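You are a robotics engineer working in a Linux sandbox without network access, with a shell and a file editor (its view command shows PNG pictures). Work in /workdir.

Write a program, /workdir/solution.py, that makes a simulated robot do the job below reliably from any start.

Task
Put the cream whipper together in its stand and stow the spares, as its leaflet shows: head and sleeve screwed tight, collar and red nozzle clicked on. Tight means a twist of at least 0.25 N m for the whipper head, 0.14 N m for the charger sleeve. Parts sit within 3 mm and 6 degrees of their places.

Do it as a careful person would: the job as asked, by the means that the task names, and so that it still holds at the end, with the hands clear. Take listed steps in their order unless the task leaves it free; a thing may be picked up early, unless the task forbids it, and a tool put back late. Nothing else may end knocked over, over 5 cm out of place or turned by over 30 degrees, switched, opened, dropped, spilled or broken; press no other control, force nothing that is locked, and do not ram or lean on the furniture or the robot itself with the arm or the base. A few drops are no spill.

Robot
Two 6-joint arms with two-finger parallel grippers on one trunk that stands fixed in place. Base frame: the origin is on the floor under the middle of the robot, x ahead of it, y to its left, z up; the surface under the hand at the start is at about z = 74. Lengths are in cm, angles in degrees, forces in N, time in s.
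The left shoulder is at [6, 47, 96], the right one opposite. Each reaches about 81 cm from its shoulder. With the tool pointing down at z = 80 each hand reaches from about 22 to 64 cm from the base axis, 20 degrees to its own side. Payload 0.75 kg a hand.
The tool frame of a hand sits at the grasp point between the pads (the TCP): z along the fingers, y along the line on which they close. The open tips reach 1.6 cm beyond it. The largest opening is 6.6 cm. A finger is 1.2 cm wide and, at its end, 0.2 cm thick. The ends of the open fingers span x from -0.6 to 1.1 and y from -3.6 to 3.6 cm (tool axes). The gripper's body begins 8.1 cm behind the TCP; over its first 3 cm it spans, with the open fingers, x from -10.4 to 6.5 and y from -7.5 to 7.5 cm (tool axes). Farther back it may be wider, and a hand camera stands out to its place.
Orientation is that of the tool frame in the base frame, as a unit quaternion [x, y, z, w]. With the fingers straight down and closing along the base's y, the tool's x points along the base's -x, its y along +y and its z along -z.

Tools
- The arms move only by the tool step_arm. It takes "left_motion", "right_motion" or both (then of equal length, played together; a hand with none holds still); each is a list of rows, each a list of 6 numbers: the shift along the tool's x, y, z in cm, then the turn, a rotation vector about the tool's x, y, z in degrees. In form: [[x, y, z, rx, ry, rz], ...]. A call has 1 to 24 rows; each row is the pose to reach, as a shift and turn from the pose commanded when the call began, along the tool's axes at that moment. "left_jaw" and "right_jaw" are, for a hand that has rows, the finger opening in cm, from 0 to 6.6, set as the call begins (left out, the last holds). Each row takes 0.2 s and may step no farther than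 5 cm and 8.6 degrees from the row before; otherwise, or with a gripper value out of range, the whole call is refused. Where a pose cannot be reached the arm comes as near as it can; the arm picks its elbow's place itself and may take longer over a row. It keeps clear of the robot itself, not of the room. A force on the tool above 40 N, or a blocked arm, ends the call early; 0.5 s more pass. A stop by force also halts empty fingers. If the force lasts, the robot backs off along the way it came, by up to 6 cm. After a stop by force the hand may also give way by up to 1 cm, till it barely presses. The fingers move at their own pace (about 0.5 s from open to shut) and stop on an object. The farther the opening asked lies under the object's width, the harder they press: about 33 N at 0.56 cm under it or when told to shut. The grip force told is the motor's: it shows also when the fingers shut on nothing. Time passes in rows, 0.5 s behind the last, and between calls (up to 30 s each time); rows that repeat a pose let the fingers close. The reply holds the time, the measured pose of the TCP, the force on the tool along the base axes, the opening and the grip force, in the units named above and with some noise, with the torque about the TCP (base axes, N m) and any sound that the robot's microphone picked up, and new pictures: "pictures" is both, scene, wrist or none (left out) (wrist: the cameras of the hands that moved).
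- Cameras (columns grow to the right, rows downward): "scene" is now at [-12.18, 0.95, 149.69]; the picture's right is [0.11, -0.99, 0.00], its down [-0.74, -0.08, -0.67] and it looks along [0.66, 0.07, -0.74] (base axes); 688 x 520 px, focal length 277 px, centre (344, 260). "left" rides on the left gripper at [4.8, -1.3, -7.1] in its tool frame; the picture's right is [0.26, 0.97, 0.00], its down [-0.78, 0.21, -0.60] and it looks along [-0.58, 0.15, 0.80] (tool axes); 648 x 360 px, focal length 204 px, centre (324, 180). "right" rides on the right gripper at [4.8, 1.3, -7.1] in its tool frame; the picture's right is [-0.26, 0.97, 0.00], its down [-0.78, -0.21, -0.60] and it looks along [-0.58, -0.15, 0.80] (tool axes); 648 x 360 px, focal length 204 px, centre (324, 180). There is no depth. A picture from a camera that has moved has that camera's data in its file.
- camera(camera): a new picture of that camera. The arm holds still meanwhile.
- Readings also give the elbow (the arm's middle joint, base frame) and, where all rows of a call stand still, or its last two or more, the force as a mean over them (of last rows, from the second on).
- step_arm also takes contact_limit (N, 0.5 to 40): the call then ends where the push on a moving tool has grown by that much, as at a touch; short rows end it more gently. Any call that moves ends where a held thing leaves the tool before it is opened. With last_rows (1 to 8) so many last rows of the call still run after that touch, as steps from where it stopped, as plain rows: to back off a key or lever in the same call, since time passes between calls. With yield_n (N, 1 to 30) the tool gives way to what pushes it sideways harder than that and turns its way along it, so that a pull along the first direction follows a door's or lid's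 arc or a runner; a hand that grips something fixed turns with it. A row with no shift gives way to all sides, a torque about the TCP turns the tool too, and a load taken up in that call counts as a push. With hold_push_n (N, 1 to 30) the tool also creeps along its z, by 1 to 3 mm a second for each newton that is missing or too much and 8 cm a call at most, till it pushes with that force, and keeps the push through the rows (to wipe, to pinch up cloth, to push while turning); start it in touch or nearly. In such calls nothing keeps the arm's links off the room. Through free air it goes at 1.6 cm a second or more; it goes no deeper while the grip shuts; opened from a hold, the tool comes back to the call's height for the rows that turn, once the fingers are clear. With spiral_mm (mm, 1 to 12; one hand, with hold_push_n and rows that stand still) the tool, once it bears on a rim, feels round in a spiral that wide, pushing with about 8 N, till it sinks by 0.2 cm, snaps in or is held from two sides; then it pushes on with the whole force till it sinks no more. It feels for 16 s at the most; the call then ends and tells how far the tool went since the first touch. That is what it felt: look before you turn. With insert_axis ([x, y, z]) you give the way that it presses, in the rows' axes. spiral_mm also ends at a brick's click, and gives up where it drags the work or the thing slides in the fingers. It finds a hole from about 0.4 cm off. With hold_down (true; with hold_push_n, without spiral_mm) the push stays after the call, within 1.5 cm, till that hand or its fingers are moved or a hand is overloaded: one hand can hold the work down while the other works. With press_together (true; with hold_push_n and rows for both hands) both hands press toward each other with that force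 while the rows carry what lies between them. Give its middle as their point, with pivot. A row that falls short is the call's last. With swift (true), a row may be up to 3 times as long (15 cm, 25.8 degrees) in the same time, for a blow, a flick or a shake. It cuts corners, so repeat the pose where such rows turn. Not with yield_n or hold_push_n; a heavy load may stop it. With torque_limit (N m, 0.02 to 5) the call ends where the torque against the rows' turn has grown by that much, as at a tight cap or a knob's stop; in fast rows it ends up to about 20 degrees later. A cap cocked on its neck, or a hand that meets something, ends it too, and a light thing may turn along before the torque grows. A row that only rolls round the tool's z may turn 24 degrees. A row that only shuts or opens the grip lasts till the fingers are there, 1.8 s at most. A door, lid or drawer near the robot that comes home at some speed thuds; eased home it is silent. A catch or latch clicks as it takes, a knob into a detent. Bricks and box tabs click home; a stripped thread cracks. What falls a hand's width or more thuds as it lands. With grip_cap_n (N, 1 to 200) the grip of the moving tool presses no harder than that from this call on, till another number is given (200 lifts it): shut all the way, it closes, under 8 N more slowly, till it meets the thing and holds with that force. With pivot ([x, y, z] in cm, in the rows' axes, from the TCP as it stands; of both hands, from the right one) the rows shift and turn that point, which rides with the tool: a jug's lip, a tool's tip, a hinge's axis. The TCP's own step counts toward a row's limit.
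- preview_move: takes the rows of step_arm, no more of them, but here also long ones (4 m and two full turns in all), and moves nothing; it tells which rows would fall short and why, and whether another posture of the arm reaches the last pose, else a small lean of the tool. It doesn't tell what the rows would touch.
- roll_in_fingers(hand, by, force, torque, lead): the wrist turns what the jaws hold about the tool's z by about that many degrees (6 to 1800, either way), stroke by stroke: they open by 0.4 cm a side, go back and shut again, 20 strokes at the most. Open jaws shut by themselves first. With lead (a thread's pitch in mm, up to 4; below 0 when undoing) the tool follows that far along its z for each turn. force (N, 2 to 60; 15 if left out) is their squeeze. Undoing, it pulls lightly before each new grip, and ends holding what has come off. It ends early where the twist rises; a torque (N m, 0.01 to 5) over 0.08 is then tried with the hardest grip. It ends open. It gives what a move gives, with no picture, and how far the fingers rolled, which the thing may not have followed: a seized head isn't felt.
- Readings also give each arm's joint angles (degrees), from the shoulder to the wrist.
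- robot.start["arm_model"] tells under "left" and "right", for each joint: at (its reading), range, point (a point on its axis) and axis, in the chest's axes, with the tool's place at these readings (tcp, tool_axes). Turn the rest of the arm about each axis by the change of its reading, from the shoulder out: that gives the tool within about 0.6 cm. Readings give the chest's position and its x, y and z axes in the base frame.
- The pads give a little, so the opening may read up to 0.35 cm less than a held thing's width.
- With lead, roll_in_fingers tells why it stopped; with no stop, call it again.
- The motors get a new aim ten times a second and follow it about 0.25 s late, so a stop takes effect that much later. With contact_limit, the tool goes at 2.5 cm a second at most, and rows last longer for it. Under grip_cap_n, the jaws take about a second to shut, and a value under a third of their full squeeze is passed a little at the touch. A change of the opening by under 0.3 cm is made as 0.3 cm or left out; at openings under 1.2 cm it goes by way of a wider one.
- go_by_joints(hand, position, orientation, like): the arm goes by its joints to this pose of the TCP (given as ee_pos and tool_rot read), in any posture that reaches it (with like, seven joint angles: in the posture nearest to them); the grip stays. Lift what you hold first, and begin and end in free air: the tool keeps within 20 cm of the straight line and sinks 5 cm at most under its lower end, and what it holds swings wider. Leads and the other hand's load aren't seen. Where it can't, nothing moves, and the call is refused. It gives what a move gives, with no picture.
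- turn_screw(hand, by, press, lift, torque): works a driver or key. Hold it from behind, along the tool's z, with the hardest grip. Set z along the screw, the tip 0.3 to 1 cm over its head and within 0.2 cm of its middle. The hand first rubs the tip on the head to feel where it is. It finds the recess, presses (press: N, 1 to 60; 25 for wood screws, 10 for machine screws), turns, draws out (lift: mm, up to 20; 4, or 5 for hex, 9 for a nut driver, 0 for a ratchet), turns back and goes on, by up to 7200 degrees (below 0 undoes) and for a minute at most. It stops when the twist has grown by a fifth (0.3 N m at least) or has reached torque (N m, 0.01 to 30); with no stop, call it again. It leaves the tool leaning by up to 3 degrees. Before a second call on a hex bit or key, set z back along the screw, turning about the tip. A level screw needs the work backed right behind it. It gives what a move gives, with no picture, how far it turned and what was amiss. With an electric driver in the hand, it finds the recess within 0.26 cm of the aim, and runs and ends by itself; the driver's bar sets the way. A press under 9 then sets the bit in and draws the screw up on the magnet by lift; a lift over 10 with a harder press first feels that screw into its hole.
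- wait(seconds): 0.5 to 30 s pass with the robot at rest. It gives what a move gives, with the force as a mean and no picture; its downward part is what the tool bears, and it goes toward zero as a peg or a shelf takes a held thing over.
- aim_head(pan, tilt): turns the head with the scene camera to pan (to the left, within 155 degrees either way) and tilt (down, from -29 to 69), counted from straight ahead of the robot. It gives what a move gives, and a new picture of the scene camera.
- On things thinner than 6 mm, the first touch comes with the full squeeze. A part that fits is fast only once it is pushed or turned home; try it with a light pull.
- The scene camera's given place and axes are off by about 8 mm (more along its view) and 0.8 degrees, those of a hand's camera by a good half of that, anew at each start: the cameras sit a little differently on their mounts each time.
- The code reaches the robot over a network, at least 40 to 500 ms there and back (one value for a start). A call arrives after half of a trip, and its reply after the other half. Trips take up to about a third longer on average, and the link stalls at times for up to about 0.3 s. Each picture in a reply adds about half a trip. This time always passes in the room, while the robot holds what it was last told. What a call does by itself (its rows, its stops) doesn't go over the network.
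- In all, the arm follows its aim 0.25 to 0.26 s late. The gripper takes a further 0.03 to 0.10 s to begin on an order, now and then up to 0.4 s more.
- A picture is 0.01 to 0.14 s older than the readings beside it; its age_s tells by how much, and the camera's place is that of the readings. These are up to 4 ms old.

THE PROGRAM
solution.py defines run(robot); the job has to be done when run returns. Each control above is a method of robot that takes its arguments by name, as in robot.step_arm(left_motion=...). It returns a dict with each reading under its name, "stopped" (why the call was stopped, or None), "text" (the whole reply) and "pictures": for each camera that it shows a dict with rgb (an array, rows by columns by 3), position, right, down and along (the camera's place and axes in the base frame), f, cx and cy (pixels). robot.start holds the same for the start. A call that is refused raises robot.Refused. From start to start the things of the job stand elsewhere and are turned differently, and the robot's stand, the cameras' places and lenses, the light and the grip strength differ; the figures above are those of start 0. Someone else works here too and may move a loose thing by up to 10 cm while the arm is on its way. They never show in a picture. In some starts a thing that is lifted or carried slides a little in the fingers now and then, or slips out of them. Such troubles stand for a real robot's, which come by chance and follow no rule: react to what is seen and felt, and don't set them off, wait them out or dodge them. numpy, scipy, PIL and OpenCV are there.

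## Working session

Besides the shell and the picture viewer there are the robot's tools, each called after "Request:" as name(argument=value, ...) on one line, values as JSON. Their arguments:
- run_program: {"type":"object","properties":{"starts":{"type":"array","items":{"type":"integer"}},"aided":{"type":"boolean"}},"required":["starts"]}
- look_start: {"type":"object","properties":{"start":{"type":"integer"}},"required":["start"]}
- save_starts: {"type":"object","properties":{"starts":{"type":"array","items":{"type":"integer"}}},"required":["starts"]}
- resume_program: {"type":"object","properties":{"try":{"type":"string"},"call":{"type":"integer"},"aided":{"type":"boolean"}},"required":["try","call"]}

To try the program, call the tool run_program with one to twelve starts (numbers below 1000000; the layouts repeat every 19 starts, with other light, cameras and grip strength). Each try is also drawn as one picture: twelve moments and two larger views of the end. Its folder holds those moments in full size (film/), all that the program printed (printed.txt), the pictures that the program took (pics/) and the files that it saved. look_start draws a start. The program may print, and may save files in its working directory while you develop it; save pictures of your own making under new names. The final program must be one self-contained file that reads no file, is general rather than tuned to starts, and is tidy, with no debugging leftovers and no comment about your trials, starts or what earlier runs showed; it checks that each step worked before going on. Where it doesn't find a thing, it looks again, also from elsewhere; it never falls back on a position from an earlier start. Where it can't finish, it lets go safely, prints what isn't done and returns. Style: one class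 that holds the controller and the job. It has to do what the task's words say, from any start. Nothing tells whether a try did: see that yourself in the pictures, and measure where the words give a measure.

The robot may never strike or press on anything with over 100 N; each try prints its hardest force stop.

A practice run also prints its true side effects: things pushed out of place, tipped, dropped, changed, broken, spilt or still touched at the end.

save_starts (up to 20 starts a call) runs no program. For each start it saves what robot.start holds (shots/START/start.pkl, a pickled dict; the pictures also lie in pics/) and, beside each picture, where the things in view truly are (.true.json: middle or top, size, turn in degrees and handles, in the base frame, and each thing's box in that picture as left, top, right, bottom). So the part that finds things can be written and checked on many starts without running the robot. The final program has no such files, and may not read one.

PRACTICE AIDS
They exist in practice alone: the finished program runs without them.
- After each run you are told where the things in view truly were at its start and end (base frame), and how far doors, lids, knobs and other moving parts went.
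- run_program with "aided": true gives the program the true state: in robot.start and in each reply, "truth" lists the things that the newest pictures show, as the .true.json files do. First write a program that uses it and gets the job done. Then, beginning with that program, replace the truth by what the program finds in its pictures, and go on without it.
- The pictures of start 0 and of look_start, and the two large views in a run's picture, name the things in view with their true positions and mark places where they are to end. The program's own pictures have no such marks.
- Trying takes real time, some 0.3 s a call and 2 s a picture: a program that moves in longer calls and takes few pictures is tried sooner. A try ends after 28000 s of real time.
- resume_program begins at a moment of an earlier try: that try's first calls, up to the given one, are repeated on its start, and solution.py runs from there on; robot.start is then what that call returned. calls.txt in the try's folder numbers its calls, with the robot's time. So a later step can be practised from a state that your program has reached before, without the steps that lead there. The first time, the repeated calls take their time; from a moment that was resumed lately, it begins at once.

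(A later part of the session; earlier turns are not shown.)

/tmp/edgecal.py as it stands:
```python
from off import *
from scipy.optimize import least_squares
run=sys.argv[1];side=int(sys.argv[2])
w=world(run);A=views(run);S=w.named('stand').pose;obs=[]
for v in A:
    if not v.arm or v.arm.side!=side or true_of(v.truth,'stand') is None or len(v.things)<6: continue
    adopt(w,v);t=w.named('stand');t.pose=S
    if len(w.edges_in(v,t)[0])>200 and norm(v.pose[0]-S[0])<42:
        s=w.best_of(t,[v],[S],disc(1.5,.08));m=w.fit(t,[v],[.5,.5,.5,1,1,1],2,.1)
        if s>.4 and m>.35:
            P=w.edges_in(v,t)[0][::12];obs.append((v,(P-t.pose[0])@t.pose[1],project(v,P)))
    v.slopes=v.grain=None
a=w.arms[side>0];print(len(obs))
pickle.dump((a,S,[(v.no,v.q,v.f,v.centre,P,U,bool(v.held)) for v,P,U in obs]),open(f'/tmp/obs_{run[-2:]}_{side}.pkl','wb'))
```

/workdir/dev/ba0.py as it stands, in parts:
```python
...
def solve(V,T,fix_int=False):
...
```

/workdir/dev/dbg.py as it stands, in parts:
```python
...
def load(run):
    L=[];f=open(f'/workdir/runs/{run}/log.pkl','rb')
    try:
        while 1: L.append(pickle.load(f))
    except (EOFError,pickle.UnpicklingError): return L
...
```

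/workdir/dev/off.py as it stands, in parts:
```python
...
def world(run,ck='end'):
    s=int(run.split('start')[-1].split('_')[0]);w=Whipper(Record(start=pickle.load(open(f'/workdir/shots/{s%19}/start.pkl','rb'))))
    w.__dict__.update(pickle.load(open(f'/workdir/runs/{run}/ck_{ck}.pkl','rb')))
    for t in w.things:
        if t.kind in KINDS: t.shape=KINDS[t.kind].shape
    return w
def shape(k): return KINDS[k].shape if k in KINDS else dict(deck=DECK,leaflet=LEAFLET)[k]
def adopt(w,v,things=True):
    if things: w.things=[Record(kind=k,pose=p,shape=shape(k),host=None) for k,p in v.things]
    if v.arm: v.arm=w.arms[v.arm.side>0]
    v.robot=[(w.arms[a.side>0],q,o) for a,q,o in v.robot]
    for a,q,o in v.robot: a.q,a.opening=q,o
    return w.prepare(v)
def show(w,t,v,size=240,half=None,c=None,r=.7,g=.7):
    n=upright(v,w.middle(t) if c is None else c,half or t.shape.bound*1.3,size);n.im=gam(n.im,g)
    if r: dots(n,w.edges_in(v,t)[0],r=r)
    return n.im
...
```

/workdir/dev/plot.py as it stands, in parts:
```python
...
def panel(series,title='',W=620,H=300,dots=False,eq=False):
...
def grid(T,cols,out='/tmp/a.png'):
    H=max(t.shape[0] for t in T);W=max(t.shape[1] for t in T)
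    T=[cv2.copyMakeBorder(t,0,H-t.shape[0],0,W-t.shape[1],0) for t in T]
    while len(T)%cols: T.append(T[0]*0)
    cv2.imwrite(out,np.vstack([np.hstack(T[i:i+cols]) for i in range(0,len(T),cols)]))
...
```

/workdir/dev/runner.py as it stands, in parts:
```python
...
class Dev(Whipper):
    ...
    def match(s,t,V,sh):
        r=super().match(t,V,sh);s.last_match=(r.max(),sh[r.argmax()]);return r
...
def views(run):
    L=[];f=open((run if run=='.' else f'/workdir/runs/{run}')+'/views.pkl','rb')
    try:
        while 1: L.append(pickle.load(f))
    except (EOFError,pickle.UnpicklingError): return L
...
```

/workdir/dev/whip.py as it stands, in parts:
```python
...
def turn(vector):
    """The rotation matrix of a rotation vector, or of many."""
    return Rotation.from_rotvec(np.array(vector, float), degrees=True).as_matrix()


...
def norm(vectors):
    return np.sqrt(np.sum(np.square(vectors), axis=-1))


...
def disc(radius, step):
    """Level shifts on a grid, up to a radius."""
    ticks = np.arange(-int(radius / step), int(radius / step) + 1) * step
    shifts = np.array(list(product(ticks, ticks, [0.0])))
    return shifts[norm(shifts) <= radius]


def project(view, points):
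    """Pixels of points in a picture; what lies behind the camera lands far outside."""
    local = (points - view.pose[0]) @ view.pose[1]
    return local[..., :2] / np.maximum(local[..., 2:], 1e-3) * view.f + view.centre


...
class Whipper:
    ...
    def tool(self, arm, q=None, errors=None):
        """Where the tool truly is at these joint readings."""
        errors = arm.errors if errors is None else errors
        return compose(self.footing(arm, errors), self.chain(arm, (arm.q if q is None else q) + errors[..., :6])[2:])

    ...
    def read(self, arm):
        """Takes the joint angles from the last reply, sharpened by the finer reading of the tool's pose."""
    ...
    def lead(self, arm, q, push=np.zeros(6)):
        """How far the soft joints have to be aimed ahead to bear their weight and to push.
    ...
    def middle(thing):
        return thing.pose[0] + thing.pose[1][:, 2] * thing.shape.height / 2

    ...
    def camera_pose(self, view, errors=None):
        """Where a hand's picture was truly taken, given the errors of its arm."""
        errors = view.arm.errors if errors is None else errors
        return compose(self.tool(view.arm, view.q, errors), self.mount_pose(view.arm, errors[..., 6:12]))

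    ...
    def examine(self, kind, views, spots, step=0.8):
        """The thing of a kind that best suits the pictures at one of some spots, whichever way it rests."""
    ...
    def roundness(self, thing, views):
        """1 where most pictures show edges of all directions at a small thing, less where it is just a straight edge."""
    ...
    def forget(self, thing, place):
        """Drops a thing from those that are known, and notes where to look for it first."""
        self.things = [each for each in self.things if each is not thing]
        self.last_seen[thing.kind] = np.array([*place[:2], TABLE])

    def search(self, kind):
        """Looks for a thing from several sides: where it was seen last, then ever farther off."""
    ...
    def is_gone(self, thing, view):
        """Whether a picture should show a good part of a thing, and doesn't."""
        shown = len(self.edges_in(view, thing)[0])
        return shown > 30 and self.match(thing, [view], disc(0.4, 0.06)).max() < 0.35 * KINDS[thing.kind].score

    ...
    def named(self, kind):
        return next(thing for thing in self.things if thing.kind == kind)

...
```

```bash
cd /workdir && cat > /tmp/ec3.py <<'E'
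from off import *
w=world('036_start48')
for name in sys.argv[1:]:
    a,S,obs=pickle.load(open(f'/tmp/obs_{name}.pkl','rb'));print(name);out=[];L=load('036_start'+name[:2])
    for no,q,f,c,P,U,h in obs:
        def r(d):
            v=Record(arm=a,q=q+d,f=f,centre=c);v.pose=w.camera_pose(v,a.errors);return (project(v,S[0]+.08*Z+P@S[1].T)-U).ravel()
        r0=r(np.zeros(6));J=np.array([(r(.01*e)-r0)/.01 for e in np.eye(6)]);d=-J@r0/(J*J).sum(1);left=np.sqrt(np.mean((r0+d[:,None]*J)**2,1)*2)
        tau=w.lead(a,q)
        out.append((np.sqrt(2*np.mean(r0**2)),no,q.round().astype(int),d,left,tau,L[no-1][2].get(a.name+'_force')))
    for o in sorted(out,key=lambda o:-o[0])[:12 if '48' in name else 5]: print('%.1f'%o[0],o[1],o[2],'d',o[3],'left',np.array2string(o[4],precision=1),o[6])
E
./py /tmp/ec3.py 48_-1 50_-1 | sed 's/  */ /g'
```

```text
48_-1
7.4 439 [ 11 56 27 38 114 141] d [-0.69 2.14 1.20 -1.02 0.66 4.61] left [ 5.6 3.4 5.0 4.4 5.6 4.0] [-15.7, 2.7, -2.5]
7.2 132 [ 45 60 30 -31 115 -143] d [-0.20 0.77 0.69 -0.22 0.75 -1.05] left [ 6.7 3.8 2.0 7.1 1.7 6.0] [-2.9, 3.9, -0.9]
6.3 102 [ 9 63 32 45 111 96] d [-0.46 1.03 1.10 -0.81 0.59 3.24] left [ 5.2 2.3 3.0 3.2 4.9 4.0] [-10.6, 1.3, -0.7]
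3.4 296 [33 55 51 -3 62 25] d [-0.09 -0.05 -0.06 -0.25 -0.11 -0.05] left [ 1.7 3.2 3.1 1.8 3.1 3.4] [-8.4, 5.5, -0.8]
2.6 121 [ 30 26 81 1 68 -100] d [-0.29 0.19 0.10 -0.49 0.10 0.78] left [ 1.1 2.4 2.5 1.0 2.6 2.4] [6.8, -4.8, 1.0]
2.5 791 [ 48 28 118 -110 25 32] d [-0.17 0.03 0.04 0.17 0.34 -0.92] left [ 0.9 2.5 2.5 2.5 1.4 2.0] [-1.3, 1.5, -2.5]
2.4 329 [ 23 16 148 -144 23 -14] d [-0.12 0.04 0.02 0.17 0.03 -0.09] left [ 2.0 2.3 2.4 2.3 2.4 2.4] [-0.4, -1.0, -6.7]
2.4 705 [ 30 31 117 69 44 -136] d [ 0.04 -0.10 -0.08 -0.08 0.10 -0.39] left [ 2.1 1.8 2.2 2.3 2.1 1.0] [0.9, -1.7, -2.0]
2.3 510 [ 4 14 107 62 54 150] d [-0.31 0.06 -0.13 -0.19 -0.33 -1.11] left [ 0.7 2.3 2.1 2.1 1.1 1.6] [4.2, -0.5, -0.2]
2.3 188 [ 50 49 42 -38 107 3] d [ 0.05 0.31 0.30 0.11 0.35 -0.73] left [ 2.2 1.6 1.2 2.1 1.0 1.1] [-8.9, 10.3, -2.6]
2.0 164 [ 49 50 45 -37 103 -154] d [-0.06 0.27 0.19 -0.02 0.21 -0.42] left [ 1.9 0.9 0.2 2.0 0.2 1.2] [6.3, -6.7, 1.1]
2.0 780 [ 52 55 51 -22 75 78] d [ 0.21 0.12 0.07 0.29 -0.08 -0.18] left [ 0.5 1.5 1.9 1.1 1.9 2.0] [5.1, -5.6, -0.9]
50_-1
3.7 108 [ 28 -7 119 3 66 -90] d [ 0.06 0.52 0.36 -0.02 0.57 -0.21] left [ 3.7 0.2 0.5 3.7 0.7 3.6] [4.8, -2.8, 2.0]
2.8 206 [ 32 34 68 3 77 -96] d [-0.21 0.18 0.14 -0.34 0.18 0.79] left [ 1.7 2.6 2.6 1.7 2.6 2.6] [-0.9, 0.8, -0.7]
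2.3 878 [ 50 29 105 -3 22 -23] d [-0.02 0.03 0.06 0.08 0.13 0.13] left [ 2.2 2.2 2.1 2.2 2.0 2.2] [-0.8, 0.7, -1.0]
2.2 197 [ 33 9 109 -6 28 -78] d [-0.15 0.23 0.17 -0.43 0.29 -1.02] left [ 1.8 1.6 1.5 1.6 1.4 1.5] [2.6, -1.1, 1.3]
2.1 166 [ 28 23 103 14 32 -58] d [-0.13 0.04 0.04 -0.46 0.04 -0.21] left [ 1.7 2.0 2.0 1.5 2.1 2.1] [2.2, -2.4, 0.1]
```

```bash
cd /workdir && ./py /tmp/edgecal.py 036_start46 -1; ./py /tmp/edgecal.py 036_start52 -1; cat > /tmp/ec4.py <<'E'
from off import *
w=world('036_start48');T=[]
for name in sys.argv[1:]:
    a,S,obs=pickle.load(open(f'/tmp/obs_{name}.pkl','rb'));out=[]
    for no,q,f,c,P,U,h in obs:
        def r(d):
            v=Record(arm=a,q=q+d,f=f,centre=c);v.pose=w.camera_pose(v,a.errors);return (project(v,S[0]+.08*Z+P@S[1].T)-U).ravel()
        r0=r(np.zeros(6));J=np.array([(r(.01*e)-r0)/.01 for e in np.eye(6)])
        d=-np.linalg.solve(J@J.T+np.diag(np.array([.1,.1,.1,.5,.5,.5])**-2.)*1,J@r0);tau=w.lead(a,q)*STIFFNESS/57.3
        out.append((*d,*tau,no))
        if no in(439,132,102) and '48' in name: print(no,d,tau,np.sqrt(2*np.mean((r0+d@J)**2)))
    o=np.array(out);T+=[panel([(o[:,10],o[:,4]),(o[:,9],o[:,3])],name+' j5 red j4 green vs torque',W=500,H=280,dots=True)]
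grid(T,3)
E
./py /tmp/ec4.py 48_-1 50_-1 52_1 45_-1 46_-1 52_-1
```

```text
53
32
102 [-0.12 -0.03  0.01 -0.47  0.52  0.65] [ 0.00 -6.33 -2.20  0.25  0.15  0.00] 0.32050082804118535
132 [-0.10 -0.05  0.00 -0.06  0.78  0.04] [ 0.00 -6.28 -2.21 -0.19  0.16  0.00] 0.3140267030980006
439 [-0.13 -0.04 -0.01 -0.74  0.59  0.57] [ 0.00 -6.19 -2.24  0.21  0.10  0.00] 0.3833453016531828
```

View /tmp/a.png

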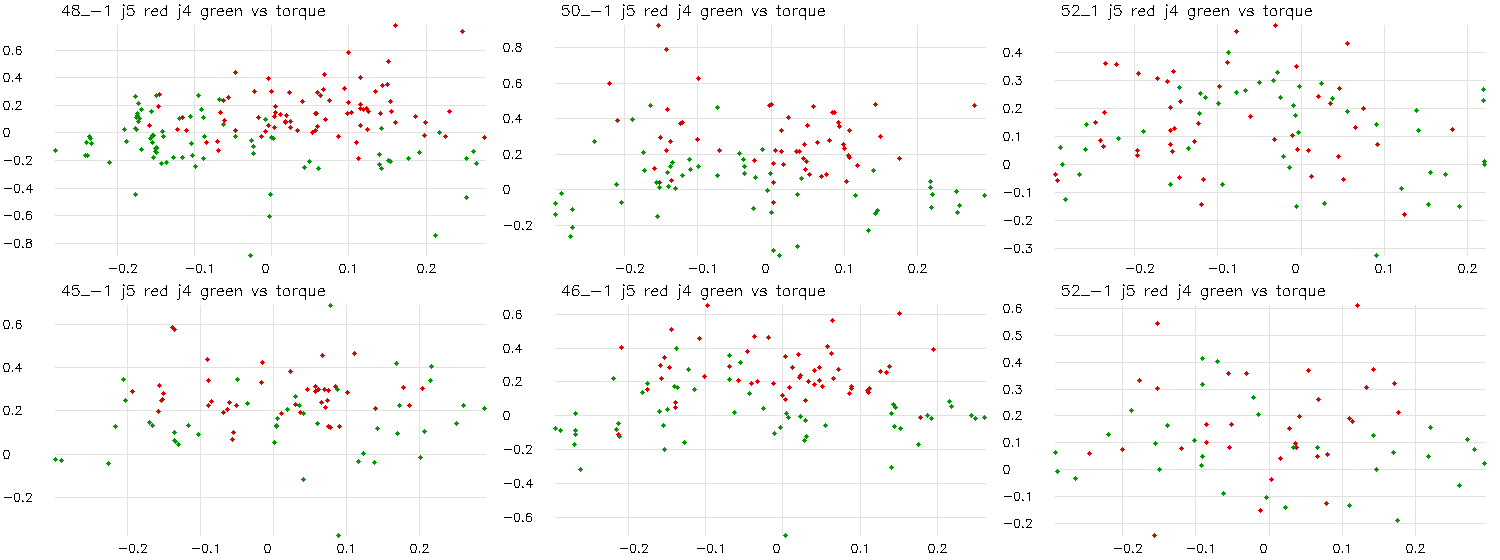

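```bash
cd /workdir && for r in 034_start* ; do :; done; ls runs | tail -16; for r in $(ls runs | grep "03[45]_"); do [ -f runs/$r/ck_end.pkl ] && ./py /tmp/edgecal.py $r -1; done; cat > /tmp/ec5.py <<'E'
from off import *
w=world('036_start48');T=[]
for fn in sorted(glob.glob('/tmp/obs_*')):
    a,S,obs=pickle.load(open(fn,'rb'));out=[];print(fn,len(obs),a.errors[:6])
    for no,q,f,c,P,U,h in obs:
        v=Record(arm=a,q=q,f=f,centre=c);p0=w.camera_pose(v,a.errors)
        def r(d):
            v.pose=p0[0]+d[:3],turn(d[3:])@p0[1];return (project(v,S[0]+.08*Z+P@S[1].T)-U).ravel()
        r0=r(np.zeros(6));J=np.array([(r(.01*e)-r0)/.01 for e in np.eye(6)])
        d=-np.linalg.solve(J@J.T+np.diag(np.array([1,1,1,.3,.3,.3])**-2.),J@r0)
        if q[2]<42 or q[4]>105: print('  ',no,q.round().astype(int),'%.1f'%np.sqrt(2*np.mean(r0**2)),d)
E
./py /tmp/ec5.py
```

```text
033_start37
034_start39
034_start43
034_start54
035_start39
035_start40
035_start41
035_start42
035_start44
035_start49
036_start45
036_start46
036_start47
036_start48
036_start50
036_start52
12
12
10
18
26
25
8
12
/tmp/obs_39_-1.pkl 12 [-1.61  0.08 -0.09  4.09  0.67  0.78]
   77 [ 55  61  33 -27  89  53] 2.6 [-0.21  0.05  0.17 -0.12  0.06  0.42]
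   109 [  64   55   38  -51   92 -158] 0.8 [ 0.07 -0.00  0.07 -0.04  0.10  0.29]
   148 [ 23  58  32  42  99 -15] 1.6 [-0.02  0.35  0.30 -0.02  0.06  0.21]
/tmp/obs_40_-1.pkl 18 [-0.71  0.46 -0.60  1.50  0.04 -2.49]
   566 [ 61  62  39 -29  98  44] 1.2 [-0.16  0.01  0.16  0.19 -0.05 -0.08]
/tmp/obs_41_-1.pkl 26 [-0.70 -0.32  0.32  3.24 -1.81 -0.74]
   399 [  54   54   38   10  100  155] 2.4 [-0.01 -0.20  0.08  0.10 -0.08 -0.11]
   409 [ 34  53  30  28 114 -58] 0.8 [ 0.06  0.11  0.12 -0.18  0.01  0.10]
/tmp/obs_42_-1.pkl 25 [-0.24 -0.56  0.06  0.86 -0.85  2.17]
   124 [  36   50   38   25   75 -150] 1.4 [ 0.04 -0.09  0.30  0.01 -0.12 -0.07]
   164 [  28   54   41   50   77  136] 1.3 [ 0.07 -0.13  0.25 -0.06  0.01 -0.23]
   611 [ 37  56  41  29  99 -85] 3.8 [ 0.04  0.04  0.19 -0.32  0.30 -0.29]
   618 [  26   57   32   49   83  140] 1.3 [ 0.16 -0.10  0.36 -0.03  0.04  0.03]
   645 [ 57  49  36 -27  79  96] 0.9 [-0.05 -0.17  0.37  0.08  0.16 -0.27]
   647 [  26   57   33   49   82  139] 1.3 [ 0.18 -0.06  0.32  0.01  0.07  0.25]
   681 [  64   56   31  -51   84 -157] 0.6 [ 0.05 -0.12  0.38 -0.03  0.09  0.03]
   912 [ 69  62  41 -22  88  29] 1.5 [-0.17 -0.17  0.21 -0.05 -0.00  0.04]
/tmp/obs_43_-1.pkl 12 [-0.13 -0.37  0.05  0.80 -0.63 -1.27]
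   113 [  60   61   30  -51  102 -144] 0.9 [ 0.06 -0.02  0.12  0.11  0.05  0.03]
   150 [  60   60   31  -52  102 -144] 1.0 [ 0.03 -0.04  0.10  0.06  0.00  0.06]
/tmp/obs_44_-1.pkl 8 [ 0.20 -0.12 -0.19 -0.99  1.68  0.85]
   106 [  63   56   36  -42  109 -144] 0.5 [ 0.00 -0.00  0.10  0.04 -0.02 -0.09]
/tmp/obs_45_-1.pkl 44 [-0.08  0.22  0.07 -0.21  0.24 -1.81]
   130 [  62   61   31  -47   92 -157] 1.6 [-0.19 -0.25  0.38 -0.03 -0.05  0.05]
   730 [  22   61   42   34   81 -143] 2.5 [-0.05 -0.01 -0.02 -0.34  0.37 -0.15]
   739 [  14   64   34   33   90 -167] 1.9 [-0.14  0.06  0.01 -0.41  0.10  0.01]
/tmp/obs_46_-1.pkl 53 [-0.45 -0.22  0.04  1.53  0.58 -0.83]
   116 [  16   43   49    7  117 -141] 1.8 [-0.04  0.41  0.25 -0.15  0.03  0.00]
   267 [  24   48   32   20  106 -111] 0.9 [ 0.03  0.29  0.38 -0.11 -0.04  0.02]
   413 [  58   52   40  -46  105 -148] 0.8 [-0.01  0.03  0.12  0.05 -0.02  0.01]
   446 [  58   53   38  -46  106 -149] 1.0 [-0.01  0.05  0.10  0.02 -0.01  0.08]
   719 [ 63  60  41 -36  80 150] 1.2 [-0.25 -0.21  0.32 -0.01  0.25 -0.23]
/tmp/obs_48_-1.pkl 79 [ 0.06  0.27  0.10 -1.11  3.08  0.13]
   102 [   9   63   32   45  111   96] 6.3 [-0.26  0.44 -0.10  0.25  0.04  0.32]
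   132 [  45   60   30  -31  115 -143] 7.2 [-0.15  0.38  0.12 -0.00  0.12  0.49]
   188 [ 50  49  42 -38 107   3] 2.3 [-0.26  0.09  0.36  0.00 -0.03 -0.03]
   288 [ 44  60  36 -22  80 107] 1.2 [-0.05 -0.12  0.10  0.15 -0.10  0.09]
   435 [ 67  62  33 -20  90  88] 1.3 [-0.40 -0.05  0.23 -0.06 -0.04 -0.09]
   439 [  11   56   27   38  114  141] 7.4 [-0.19  0.78 -0.09  0.16  0.08  0.38]
   539 [  47   46   43  -39  107 -160] 0.9 [-0.03  0.00  0.16  0.12 -0.02  0.13]
   831 [ 59  63  35 -28  64 126] 0.8 [-0.06 -0.10 -0.07  0.09  0.03 -0.11]
/tmp/obs_49_-1.pkl 12 [ 1.33  0.75 -0.13 -5.22  1.10  7.35]
/tmp/obs_50_-1.pkl 55 [ 0.70  0.02 -0.15 -2.55  0.87 -1.61]
   270 [ 20  51  28  25 109 -92] 1.3 [-0.08  0.24  0.27 -0.12  0.08  0.01]
   448 [  65   62   40  -45   97 -131] 1.1 [ 0.02 -0.03  0.01  0.35  0.27 -0.10]
   617 [  55   52   36  -43  107 -151] 1.2 [-0.07  0.01  0.07  0.12 -0.00 -0.19]
   659 [ 48  51  31 -30 107  23] 0.7 [-0.07 -0.01  0.20  0.08 -0.04 -0.14]
   749 [  15   45   38   37  101  163] 0.7 [ 0.00  0.05  0.16 -0.06 -0.03 -0.18]
   922 [ 49  63  28 -20  90  91] 2.0 [-0.13 -0.05 -0.05  0.32  0.06 -0.11]
   946 [ 47  60  30 -20  90  70] 1.1 [-0.12 -0.08  0.06  0.35 -0.14 -0.04]
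/tmp/obs_52_-1.pkl 32 [-1.25 -0.24  0.06  5.57 -0.36  4.43]
   77 [ 25  63  31  21 107 -37] 1.2 [ 0.00  0.22  0.10 -0.06  0.17  0.29]
   98 [ 17  56  44  40 106  -6] 1.2 [-0.10  0.22  0.19 -0.03  0.08  0.21]
   707 [ 73  61  35 -39  91 109] 0.9 [-0.21 -0.05  0.09  0.02  0.03  0.02]
   709 [  30   59   28   28   93  167] 1.0 [ 0.06 -0.05 -0.07 -0.00  0.27  0.26]
/tmp/obs_52_1.pkl 47 [-0.96 -0.29 -0.17  1.36  2.80 -1.06]
   294 [ 58  51  35   3  57  57] 1.3 [-0.25  0.08  0.34 -0.13  0.00  0.39]
   320 [  71   63   28  -48   61 -157] 1.0 [-0.08  0.16  0.18 -0.12  0.05  0.33]
   330 [  74   59   30  -48   65 -157] 0.7 [-0.04  0.14  0.22 -0.10  0.05  0.14]
   393 [ 61  51  40 -14  49 105] 1.6 [-0.19  0.13  0.32 -0.12  0.00  0.24]
   442 [  45   58   29   38   58 -144] 2.6 [ 0.16 -0.26 -0.06  0.38  0.37  0.16]
   636 [54 60 35 -5 59 35] 0.5 [-0.05 -0.04  0.03  0.01 -0.09  0.16]
   716 [ 68  62  33 -35  86  90] 0.9 [-0.20 -0.06  0.10  0.05 -0.03  0.19]
   718 [  32   60   34   32   82  149] 1.9 [ 0.13 -0.20  0.18  0.00  0.15  0.31]
   722 [ 76  57  36 -21  96 135] 0.9 [-0.24 -0.06  0.08 -0.01 -0.02  0.13]
/tmp/obs_54_-1.pkl 10 [ 0.01 -0.32 -0.08  0.38  0.25  2.35]
   81 [ 52  62  31 -23  89  50] 1.2 [ 0.03 -0.12  0.11  0.56  0.07 -0.03]Traceback (most recent call last):
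  File "/tmp/edgecal.py", line 7, in <module>
    adopt(w,v);t=w.named('stand');t.pose=S
                 ~~~~~~~^^^^^^^^^
  File "/workdir/dev/whip.py", line 1248, in named
    return next(thing for thing in self.things if thing.kind == kind)
StopIteration
```

```bash
cd /workdir && cat > dev/stats.py <<'E'
import re,sys,glob,numpy as np,collections
np.set_printoptions(precision=2,suppress=True,linewidth=200)
nums=lambda s:[float(x) for x in re.findall(r'-?\d+\.?\d*',s)]
tries=collections.defaultdict(list);home=collections.defaultdict(list);kept=collections.defaultdict(list)
for run in sorted(p for x in sys.argv[1:] for p in glob.glob(f'/workdir/runs/{x}*')):
    L=open(run+'/dbg.txt').read().split('\n');off=np.median([nums(l.split('true-belief')[1])[:3] for l in L if 'true-belief' in l],0);cur=None
    for i,l in enumerate(L):
        if 'slid?' in l:
            s=nums(l.split('[',1)[1])[:3];k=l.split('slid? ')[1].split(' [')[0];h=L[i-1];d=np.array(nums(h.split('true-belief')[1])[:3])-off if 'true-belief' in h else np.zeros(3);kept[k].append(s[0])
            if 'False' not in l or max(s[1],s[2]-.08)>s[0]+.04 or np.linalg.norm(d)>.45: print(run[-11:],l.split()[0],k,s,'False' not in l,d,h[-8:])
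        m=re.search(r' insert \w+ ([a-z ]+)',l)
        if m: cur=tries[m[1]];cur.append(0)
        if re.search(r'set_down|is_home',l): cur=None
        if cur is not None and re.search(r'lower .* 3 ->',l): cur[-1]+=1
        if ' home ' in l: home[L[i-1].split()[-1]].append(nums(l.split('home')[1])[0])
for k in tries: print(k,tries[k])
for k in home: print('home',k,np.array(home[k]))
for k in kept: print('kept',k,np.quantile(kept[k],[0,.1,.5,1]))
E
./py dev/stats.py 036; dev/lg 036_start50 378 560 | grep -v "held\|refit\|lower\|slid"
```

```text
036_start48 303 pin [0.39, 0.39, 0.53] False [-0.16  0.05  0.02] 3 tilt 0
036_start48 652 white nozzle [0.3, 0.43, 0.46] True [ 0.   -0.04  0.01] 0 tilt 1
036_start48 654 white nozzle [0.23, 0.27, 0.39] True [ 0.49  0.17 -0.47] 0 tilt 1
036_start48 656 white nozzle [0.2, 0.36, 0.42] True [ 1.61  0.29 -0.6 ]  tilt 24
036_start48 687 white nozzle [0.47, 0.49, 0.49] False [0.46 0.1  0.05] 8 tilt 6
036_start48 696 white nozzle [0.36, 0.42, 0.47] False [0.4  0.09 0.11] 5 tilt 9
036_start48 705 white nozzle [0.33, 0.48, 0.6] True [ 0.01 -0.36  0.06]  tilt 10
036_start48 708 white nozzle [0.53, 0.53, 0.53] False [ 0.28  0.06 -0.4 ]  tilt 91
036_start52 378 red nozzle [0.47, 0.47, 0.61] False [-0.01  0.01 -0.13] 7 tilt 1
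flask  [1, 1, 1, 1, 1, 1]
seal  [1, 1, 1, 1, 1, 1]
head  [1, 1, 1, 1, 1, 1]
pin  [1, 1, 1, 1, 1]
collar  [2, 2, 3, 2, 2]
red nozzle  [1, 1, 1, 1, 1]
charger  [2, 3, 3, 3, 2, 3, 3, 3, 0, 2, 3, 3, 3, 2, 3, 3, 3, 2, 3, 3, 3]
sleeve  [5, 4, 4, 4, 4]
white nozzle  [1, 1, 16, 1, 1, 1]
blue nozzle  [1, 1, 1, 1, 1]
home flask [0.66 0.65 0.72 0.49 0.68 0.73]
home seal [0.81 0.8  0.79 0.76 0.81 0.82]
home head [0.71 0.67 0.66 0.66 0.75 0.65 0.65 0.66 0.67 0.69 0.67 0.7  0.7 ]
home pin [0.63 0.66 0.57 0.58]
home collar [0.38 0.4  0.39 0.4 ]
home nozzle [0.59 0.45 0.42 0.54 0.56 0.45 0.54 0.52 0.42 0.56 0.51 0.45]
home charger [0.65 0.61 0.54 0.55 0.59 0.41 0.42 0.53 0.59 0.51 0.48 0.56 0.6  0.42 0.45 0.5 ]
home sleeve [0.68 0.71 0.69 0.71]
home N [0.71 0.42 0.55 0.54 0.58 0.47 0.4  0.55 0.46 0.53]
kept flask [0.51 0.54 0.59 0.62]
kept seal [0.6  0.6  0.61 0.72]
kept head [0.46 0.48 0.55 0.61]
kept pin [0.15 0.22 0.35 0.45]
kept collar [0.25 0.27 0.36 0.4 ]
kept red nozzle [0.38 0.43 0.53 0.7 ]
kept charger [0.47 0.51 0.58 0.71]
kept sleeve [0.37 0.45 0.55 0.6 ]
kept white nozzle [0.2  0.27 0.41 0.53]
kept blue nozzle [0.35 0.36 0.38 0.43]
 378 861 = PEEK head [50.61 18.04 88.41] yaw 14 tilt 0 t-b [0.33 -0.24 -0.21] yaw 15 tilt 0
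 378 861 = PEEK flask [50.61 18.04 81.36] yaw 80 tilt 0 t-b [0.29 -0.24 -0.26] yaw 90 tilt 0
 384 877 TROUBLE the pin isn't where it was
 384 877 recover
 384 877 search pin
 398 908 = inspected pin [30.34 -23.78 74.82] yaw -180 tilt 180 t-b [0.16 -0.02 -0.02] yaw -95 tilt 180
 402 919 = inspected pin [30.31 -23.82 74.79] yaw -180 tilt 180 t-b [0.19 0.02 0.01] yaw -95 tilt 180
 402 919 plan pin pin -> cost 12.6 right tilt 140 spin 100 stop (array([33.00, 13.15, 74.60]), array([0.00, 1.00, 0.00]))
 402 919 pick cost 12.6 right tilt 140 spin 100 stop (array([33.00, 13.15, 74.60]), array([0.00, 1.00, 0.00]))
 409 937 shut right pin . 1.20 -> None F [-0.4, -1.8, 1.0] jaw 1.27
 410 940 set_down right .
 425 978 TROUBLE the pin isn't where it was
 425 978 recover
 425 978 search pin
 513 1199 = inspected pin [30.36 -23.77 74.80] yaw 180 tilt 180 t-b [0.14 -0.03 0.10] yaw -95 tilt 180
 517 1209 = inspected pin [30.37 -23.77 74.81] yaw -180 tilt 180 t-b [0.13 -0.03 0.09] yaw -95 tilt 180
 517 1209 plan pin pin -> cost 12.1 right tilt 140 spin 100 stop (array([33.00, 13.15, 74.60]), array([0.00, 1.00, 0.00]))
 517 1209 pick cost 12.1 right tilt 140 spin 100 stop (array([33.00, 13.15, 74.60]), array([0.00, 1.00, 0.00]))
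 524 1228 shut right pin . 1.20 -> None F [1.2, 1.0, 0.4] jaw 1.06
 525 1230 set_down right .
 539 1266 = inspected pin [33.61 14.35 74.55] yaw 104 tilt 90 t-b [0.19 -0.05 0.05] yaw 11 tilt 91
 539 1266 plan pin pin -> cost 3.6 left tilt 90 spin 0 stop None
 539 1266 inspect_seat left pin
 543 1276 pick cost 3.6 left tilt 90 spin 0 stop None
 550 1290 shut left pin . 1.20 -> None F [1.7, -1.6, 1.0] jaw 1.06
 551 1292 insert left pin .
```

```bash
cd /workdir && dev/lg 036_start50 402 424 | tail -12;  dev/lg 036_start50 945 975; dev/lg 036_start52 0 9999 "stops so" | grep -B4 -A4 TROUBLE; ./py - <<'E'
from off import *
run='036_start50';w=world(run);A=views(run);L=load(run);ims=[]
for n in list(range(403,421))+list(range(519,527)):
    c,k,r=L[n]
    if c=='step_arm': a=w.arms[1];w.reply=r;w.read(a);print(n,a.opening,r['right_grasp_force'],w.tool(a)[0],w.tool(a)[1][2],r['right_force'])
for v in A:
    if 379<=v.no<=384 or 403<v.no<420:
        adopt(w,v);t=w.named('pin')
        if v.held: t.pose=v.held[0][2]
        ims.append(show(w,t,v,300,half=2.5,r=0.6,g=.7));print(v.no,w.match(t,[v],disc(.4,.06)).max())
grid(ims,5)
E
```

```text
 402 919 = inspected pin [30.31 -23.82 74.79] yaw -180 tilt 180 t-b [0.19 0.02 0.01] yaw -95 tilt 180
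 402 919 plan pin pin -> cost 12.6 right tilt 140 spin 100 stop (array([33.00, 13.15, 74.60]), array([0.00, 1.00, 0.00]))
 402 919 pick cost 12.6 right tilt 140 spin 100 stop (array([33.00, 13.15, 74.60]), array([0.00, 1.00, 0.00]))
 405 929 = refit True moved [0.03 0.04 -0.00] pin [30.34 -23.79 74.79] yaw -180 tilt 180 t-b [0.16 -0.01 0.01] yaw -95 tilt 180
 409 937 shut right pin . 1.20 -> None F [-0.4, -1.8, 1.0] jaw 1.27
 410 940 set_down right .
 413 950 = held pin [32.85 14.06 77.40] yaw 90 tilt 90 
 413 950 slid? pin [(0.15), (0.19), (0.19)] False
 415 954 lower right . 260.00 -0.05 1.50 -> [-0.13 -0.06 -0.00] F [-5.9, -8.0, 5.7] jaw 1.27
 949 2199 home 0.42 of 0.55 [-0.07 0.07 0.00]
 949 2199 is_home charger charger -> True
 950 2199 = PEEK charger [53.21 10.44 78.61] yaw 120 tilt 0 t-b [0.09 -0.04 -0.01] yaw -26 tilt 0
 950 2199 = PEEK stand [50.63 11.57 76.26] yaw -91 tilt 0 t-b [0.17 -0.17 0.04] yaw -92 tilt 0
 950 2199 plan charger charger -> cost 3.1 right tilt -50 spin 90 stop None
 950 2199 plan charger charger -> cost 3.1 right tilt -50 spin 110 stop None
 952 2209 !! left hand out of reach, approached as far as the arm can: row 3 (row 3: the arm can't take that pose from this posture; short by 3.3 cm and 4.0 degrees)
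 958 2225 TROUBLE the charger isn't where it was
 958 2225 recover
 963 2238 = inspected charger [42.86 -25.38 77.24] yaw -0 tilt 0 t-b [0.14 -0.12 -0.04] yaw -68 tilt 0
 963 2238 plan charger charger -> cost 2.8 right tilt 50 spin 350 stop None
 963 2238 inspect_seat right charger
 967 2249 = refit True moved [-0.20 0.01 -0.04] stand [50.43 11.58 76.26] yaw -92 tilt 0 t-b [0.37 -0.18 0.04] yaw -92 tilt 0
 967 2249 pick cost 2.8 right tilt 50 spin 350 stop None
 971 2262 = refit True moved [0.00 -0.02 -0.01] charger [42.87 -25.39 77.23] yaw -0 tilt 0 t-b [0.13 -0.11 -0.03] yaw -68 tilt 0
 975 2270 shut right charger . 1.80 -> None F [0.8, 0.5, 0.5] jaw 1.65
 696 1624 is_home charger charger -> True
 697 1624 = PEEK charger [49.99 3.40 78.61] yaw 80 tilt 0 t-b [0.21 0.50 -0.01] yaw -7 tilt 0
 697 1624 = PEEK stand [46.89 8.18 76.26] yaw -84 tilt 0 t-b [0.21 0.42 0.04] yaw -84 tilt 0
 697 1624 CHECKPOINT 12 cpu 161 mem 534
 701 1634 TROUBLE the charger isn't where it was
 701 1634 recover
 701 1634 search charger
 753 1773 = inspected charger [52.06 -16.82 74.95] yaw 87 tilt 90 t-b [0.44 0.62 -0.05] yaw -2 tilt 90
 758 1785 = inspected charger [52.03 -16.83 74.93] yaw 87 tilt 90 t-b [0.47 0.63 -0.03] yaw -2 tilt 90
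403 2.03 0.1 [ 32.34 -29.18  83.81] [-0.00 -0.51 -0.86] [3.7, 1.0, -3.3]
404 2.03 0.1 [ 30.10 -24.90  78.86] [ 0.64  0.00 -0.76] [-1.3, -0.3, -1.4]
406 2.05 0.1 [ 30.17 -24.81  75.35] [ 0.65 -0.00 -0.76] [-1.6, 0.0, -3.3]
407 2.03 0.0 [ 30.20 -24.78  75.37] [ 0.65  0.00 -0.76] [0.2, -0.3, -2.6]
408 2.03 0.1 [ 30.21 -24.84  75.43] [ 0.65 -0.00 -0.76] [-0.3, 0.0, 2.2]
409 1.27 33.0 [ 30.22 -24.86  75.42] [ 0.64 -0.00 -0.76] [-0.4, -1.8, 1.0]
410 1.27 32.5 [ 30.43 -24.82  79.05] [ 0.65  0.01 -0.76] [2.3, 0.7, 2.0]
411 1.27 32.8 [ 33.48   5.15  94.36] [-0.57  0.66 -0.49] [-5.2, -6.6, 1.1]
412 1.27 33.0 [ 32.85  13.44  78.48] [-0.76  0.00 -0.65] [1.0, 2.5, -2.0]
414 1.27 33.3 [ 32.98  13.36  76.69] [-0.77 -0.01 -0.64] [1.5, 3.3, -0.6]
415 1.27 32.9 [ 32.87  13.32  75.67] [-0.76 -0.00 -0.65] [-5.9, -8.0, 5.7]
416 1.27 32.3 [ 32.86  13.34  75.71] [-0.76 -0.00 -0.65] [1.2, 1.6, -1.3]
417 2.07 0.1 [ 32.91  13.33  75.69] [-0.76 -0.00 -0.65] [3.8, 6.9, -1.9]
418 2.07 0.3 [ 32.83  13.27  78.15] [-0.76  0.00 -0.65] [2.0, 3.6, -2.5]
419 2.07 0.0 [ 27.32 -46.60 109.44] [-0.18  0.01 -0.98] [3.6, 0.8, 3.3]
420 2.07 0.1 [ 26.61 -47.31 109.54] [-0.18 -0.01 -0.98] [-0.5, -1.4, 1.9]
519 1.98 0.0 [ 30.19 -24.83  78.97] [ 0.65  0.00 -0.76] [2.5, 1.3, -1.6]
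521 1.98 0.0 [ 29.99 -24.86  78.59] [ 0.65 -0.00 -0.76] [-0.3, 0.3, -3.7]
522 1.96 0.0 [ 30.10 -24.88  75.35] [ 0.64 -0.00 -0.76] [0.5, -1.0, -5.6]
523 1.98 0.1 [ 30.21 -24.85  75.41] [ 0.65 -0.01 -0.76] [2.7, -0.5, -3.7]
524 1.06 32.6 [ 30.24 -24.85  75.40] [ 0.65 -0.00 -0.76] [1.2, 1.0, 0.4]
525 1.06 32.4 [ 30.42 -24.85  79.11] [ 0.65  0.00 -0.76] [0.9, -0.8, 0.9]
526 1.06 32.9 [ 33.50   5.18  94.53] [-0.57  0.66 -0.49] [-5.1, -6.9, 2.1]
382 0.15699311156771076
384 0.20945369720458984
405 0.5062291381456597
413 0.1404894613611695
```

View /tmp/a.png

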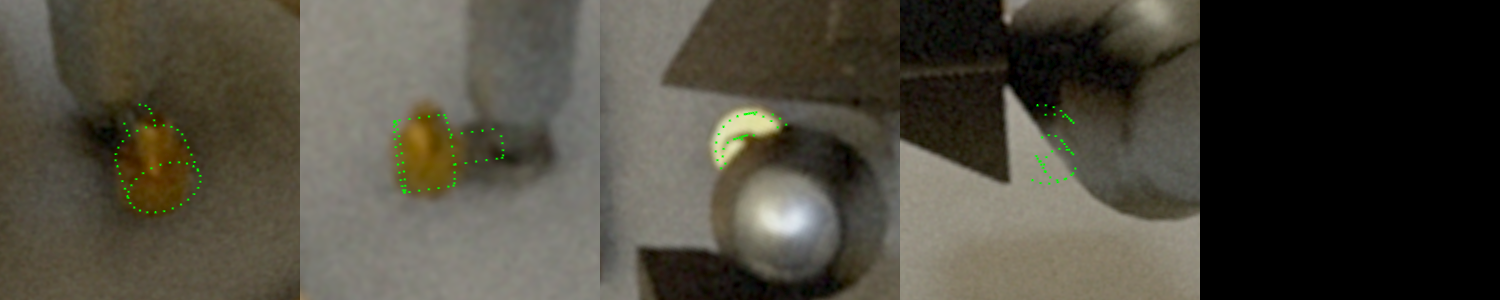

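```bash
cd /workdir && dev/lg 036_start52 60 75 | grep -i "charger\|pin"; dev/lg 036_start50 60 75 | grep -i "charger\|pin"; ./py - <<'E'
from off import *
ims=[]
for run,nos,kind,p in(('036_start50',(382,384),'pin',[30.3,-23.8,74]),('036_start52',range(698,702),'charger',[52,-16.8,74])):
    w=world(run);A=views(run);V=[adopt(w,v) for v in A if v.no in nos]
    t=min((t for t in w.things if t.kind==kind),key=lambda t:norm(t.pose[0]-p));print(t.pose[0],t.pose[1][:,2])
    for v in V: ims.append(show(w,t,v,300,half=max(2.5,t.shape.bound*1.6),r=0.6,g=.7))
    w.forget(t,t.pose[0]);spots=w.middle(t)+disc(1.2,.1);spots[:,2]=74
    f=w.examine(kind,V,spots,.3);print(f.score,f.pose[0],f.pose[1][:,2],w.roundness(f,V),[w.match(f,[v],disc(.4,.06)).max() for v in V],w.is_gone(f,V[-1]))
    for v in V: ims.append(show(w,f,v,300,half=max(2.5,t.shape.bound*1.6),r=0.6,g=.7))
grid(ims,4)
E
```

```text
 69 140 = 0.62 charger [28.66 -12.06 77.20] yaw -0 tilt 0 t-b [0.44 0.26 -0.00] yaw -39 tilt 0
 69 140 = 0.50 charger [40.55 -15.17 77.25] yaw -0 tilt 0 t-b [0.45 0.37 -0.05] yaw 25 tilt 0
 69 140 = 0.48 charger [41.27 -30.16 77.24] yaw 0 tilt 0 t-b [0.63 0.46 -0.04] yaw -88 tilt 0
 69 140 = 0.35 pin [49.91 -15.02 74.80] yaw -0 tilt 0 t-b [0.39 0.52 0.00] yaw 168 tilt 0
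 69 140 = 0.29 charger [42.91 1.95 76.11] yaw 96 tilt 90 t-b [-1.91 -16.75 1.09] yaw 25 tilt 0
 73 180 plan flask flask -> cost 1.2 left tilt 20 spin 280 stop None
 69 139 search pin
[ 29.90 -24.91  74.56] [ 0.34  0.94 -0.00]
0.1819626132861988 [ 31.32 -24.30  74.62] [-0.89  0.45  0.00] 1.0 [np.float64(0.15189902922686407), np.float64(0.2998702185494559)] False
[43.28 -1.28 76.11] [-0.11  0.99  0.00]
0.1886688393812913 [43.52 -1.21 74.91] [-0.04  1.00 -0.00] 1 [np.float64(0.33160037994384767), np.float64(0.10446052551269532)] False
```

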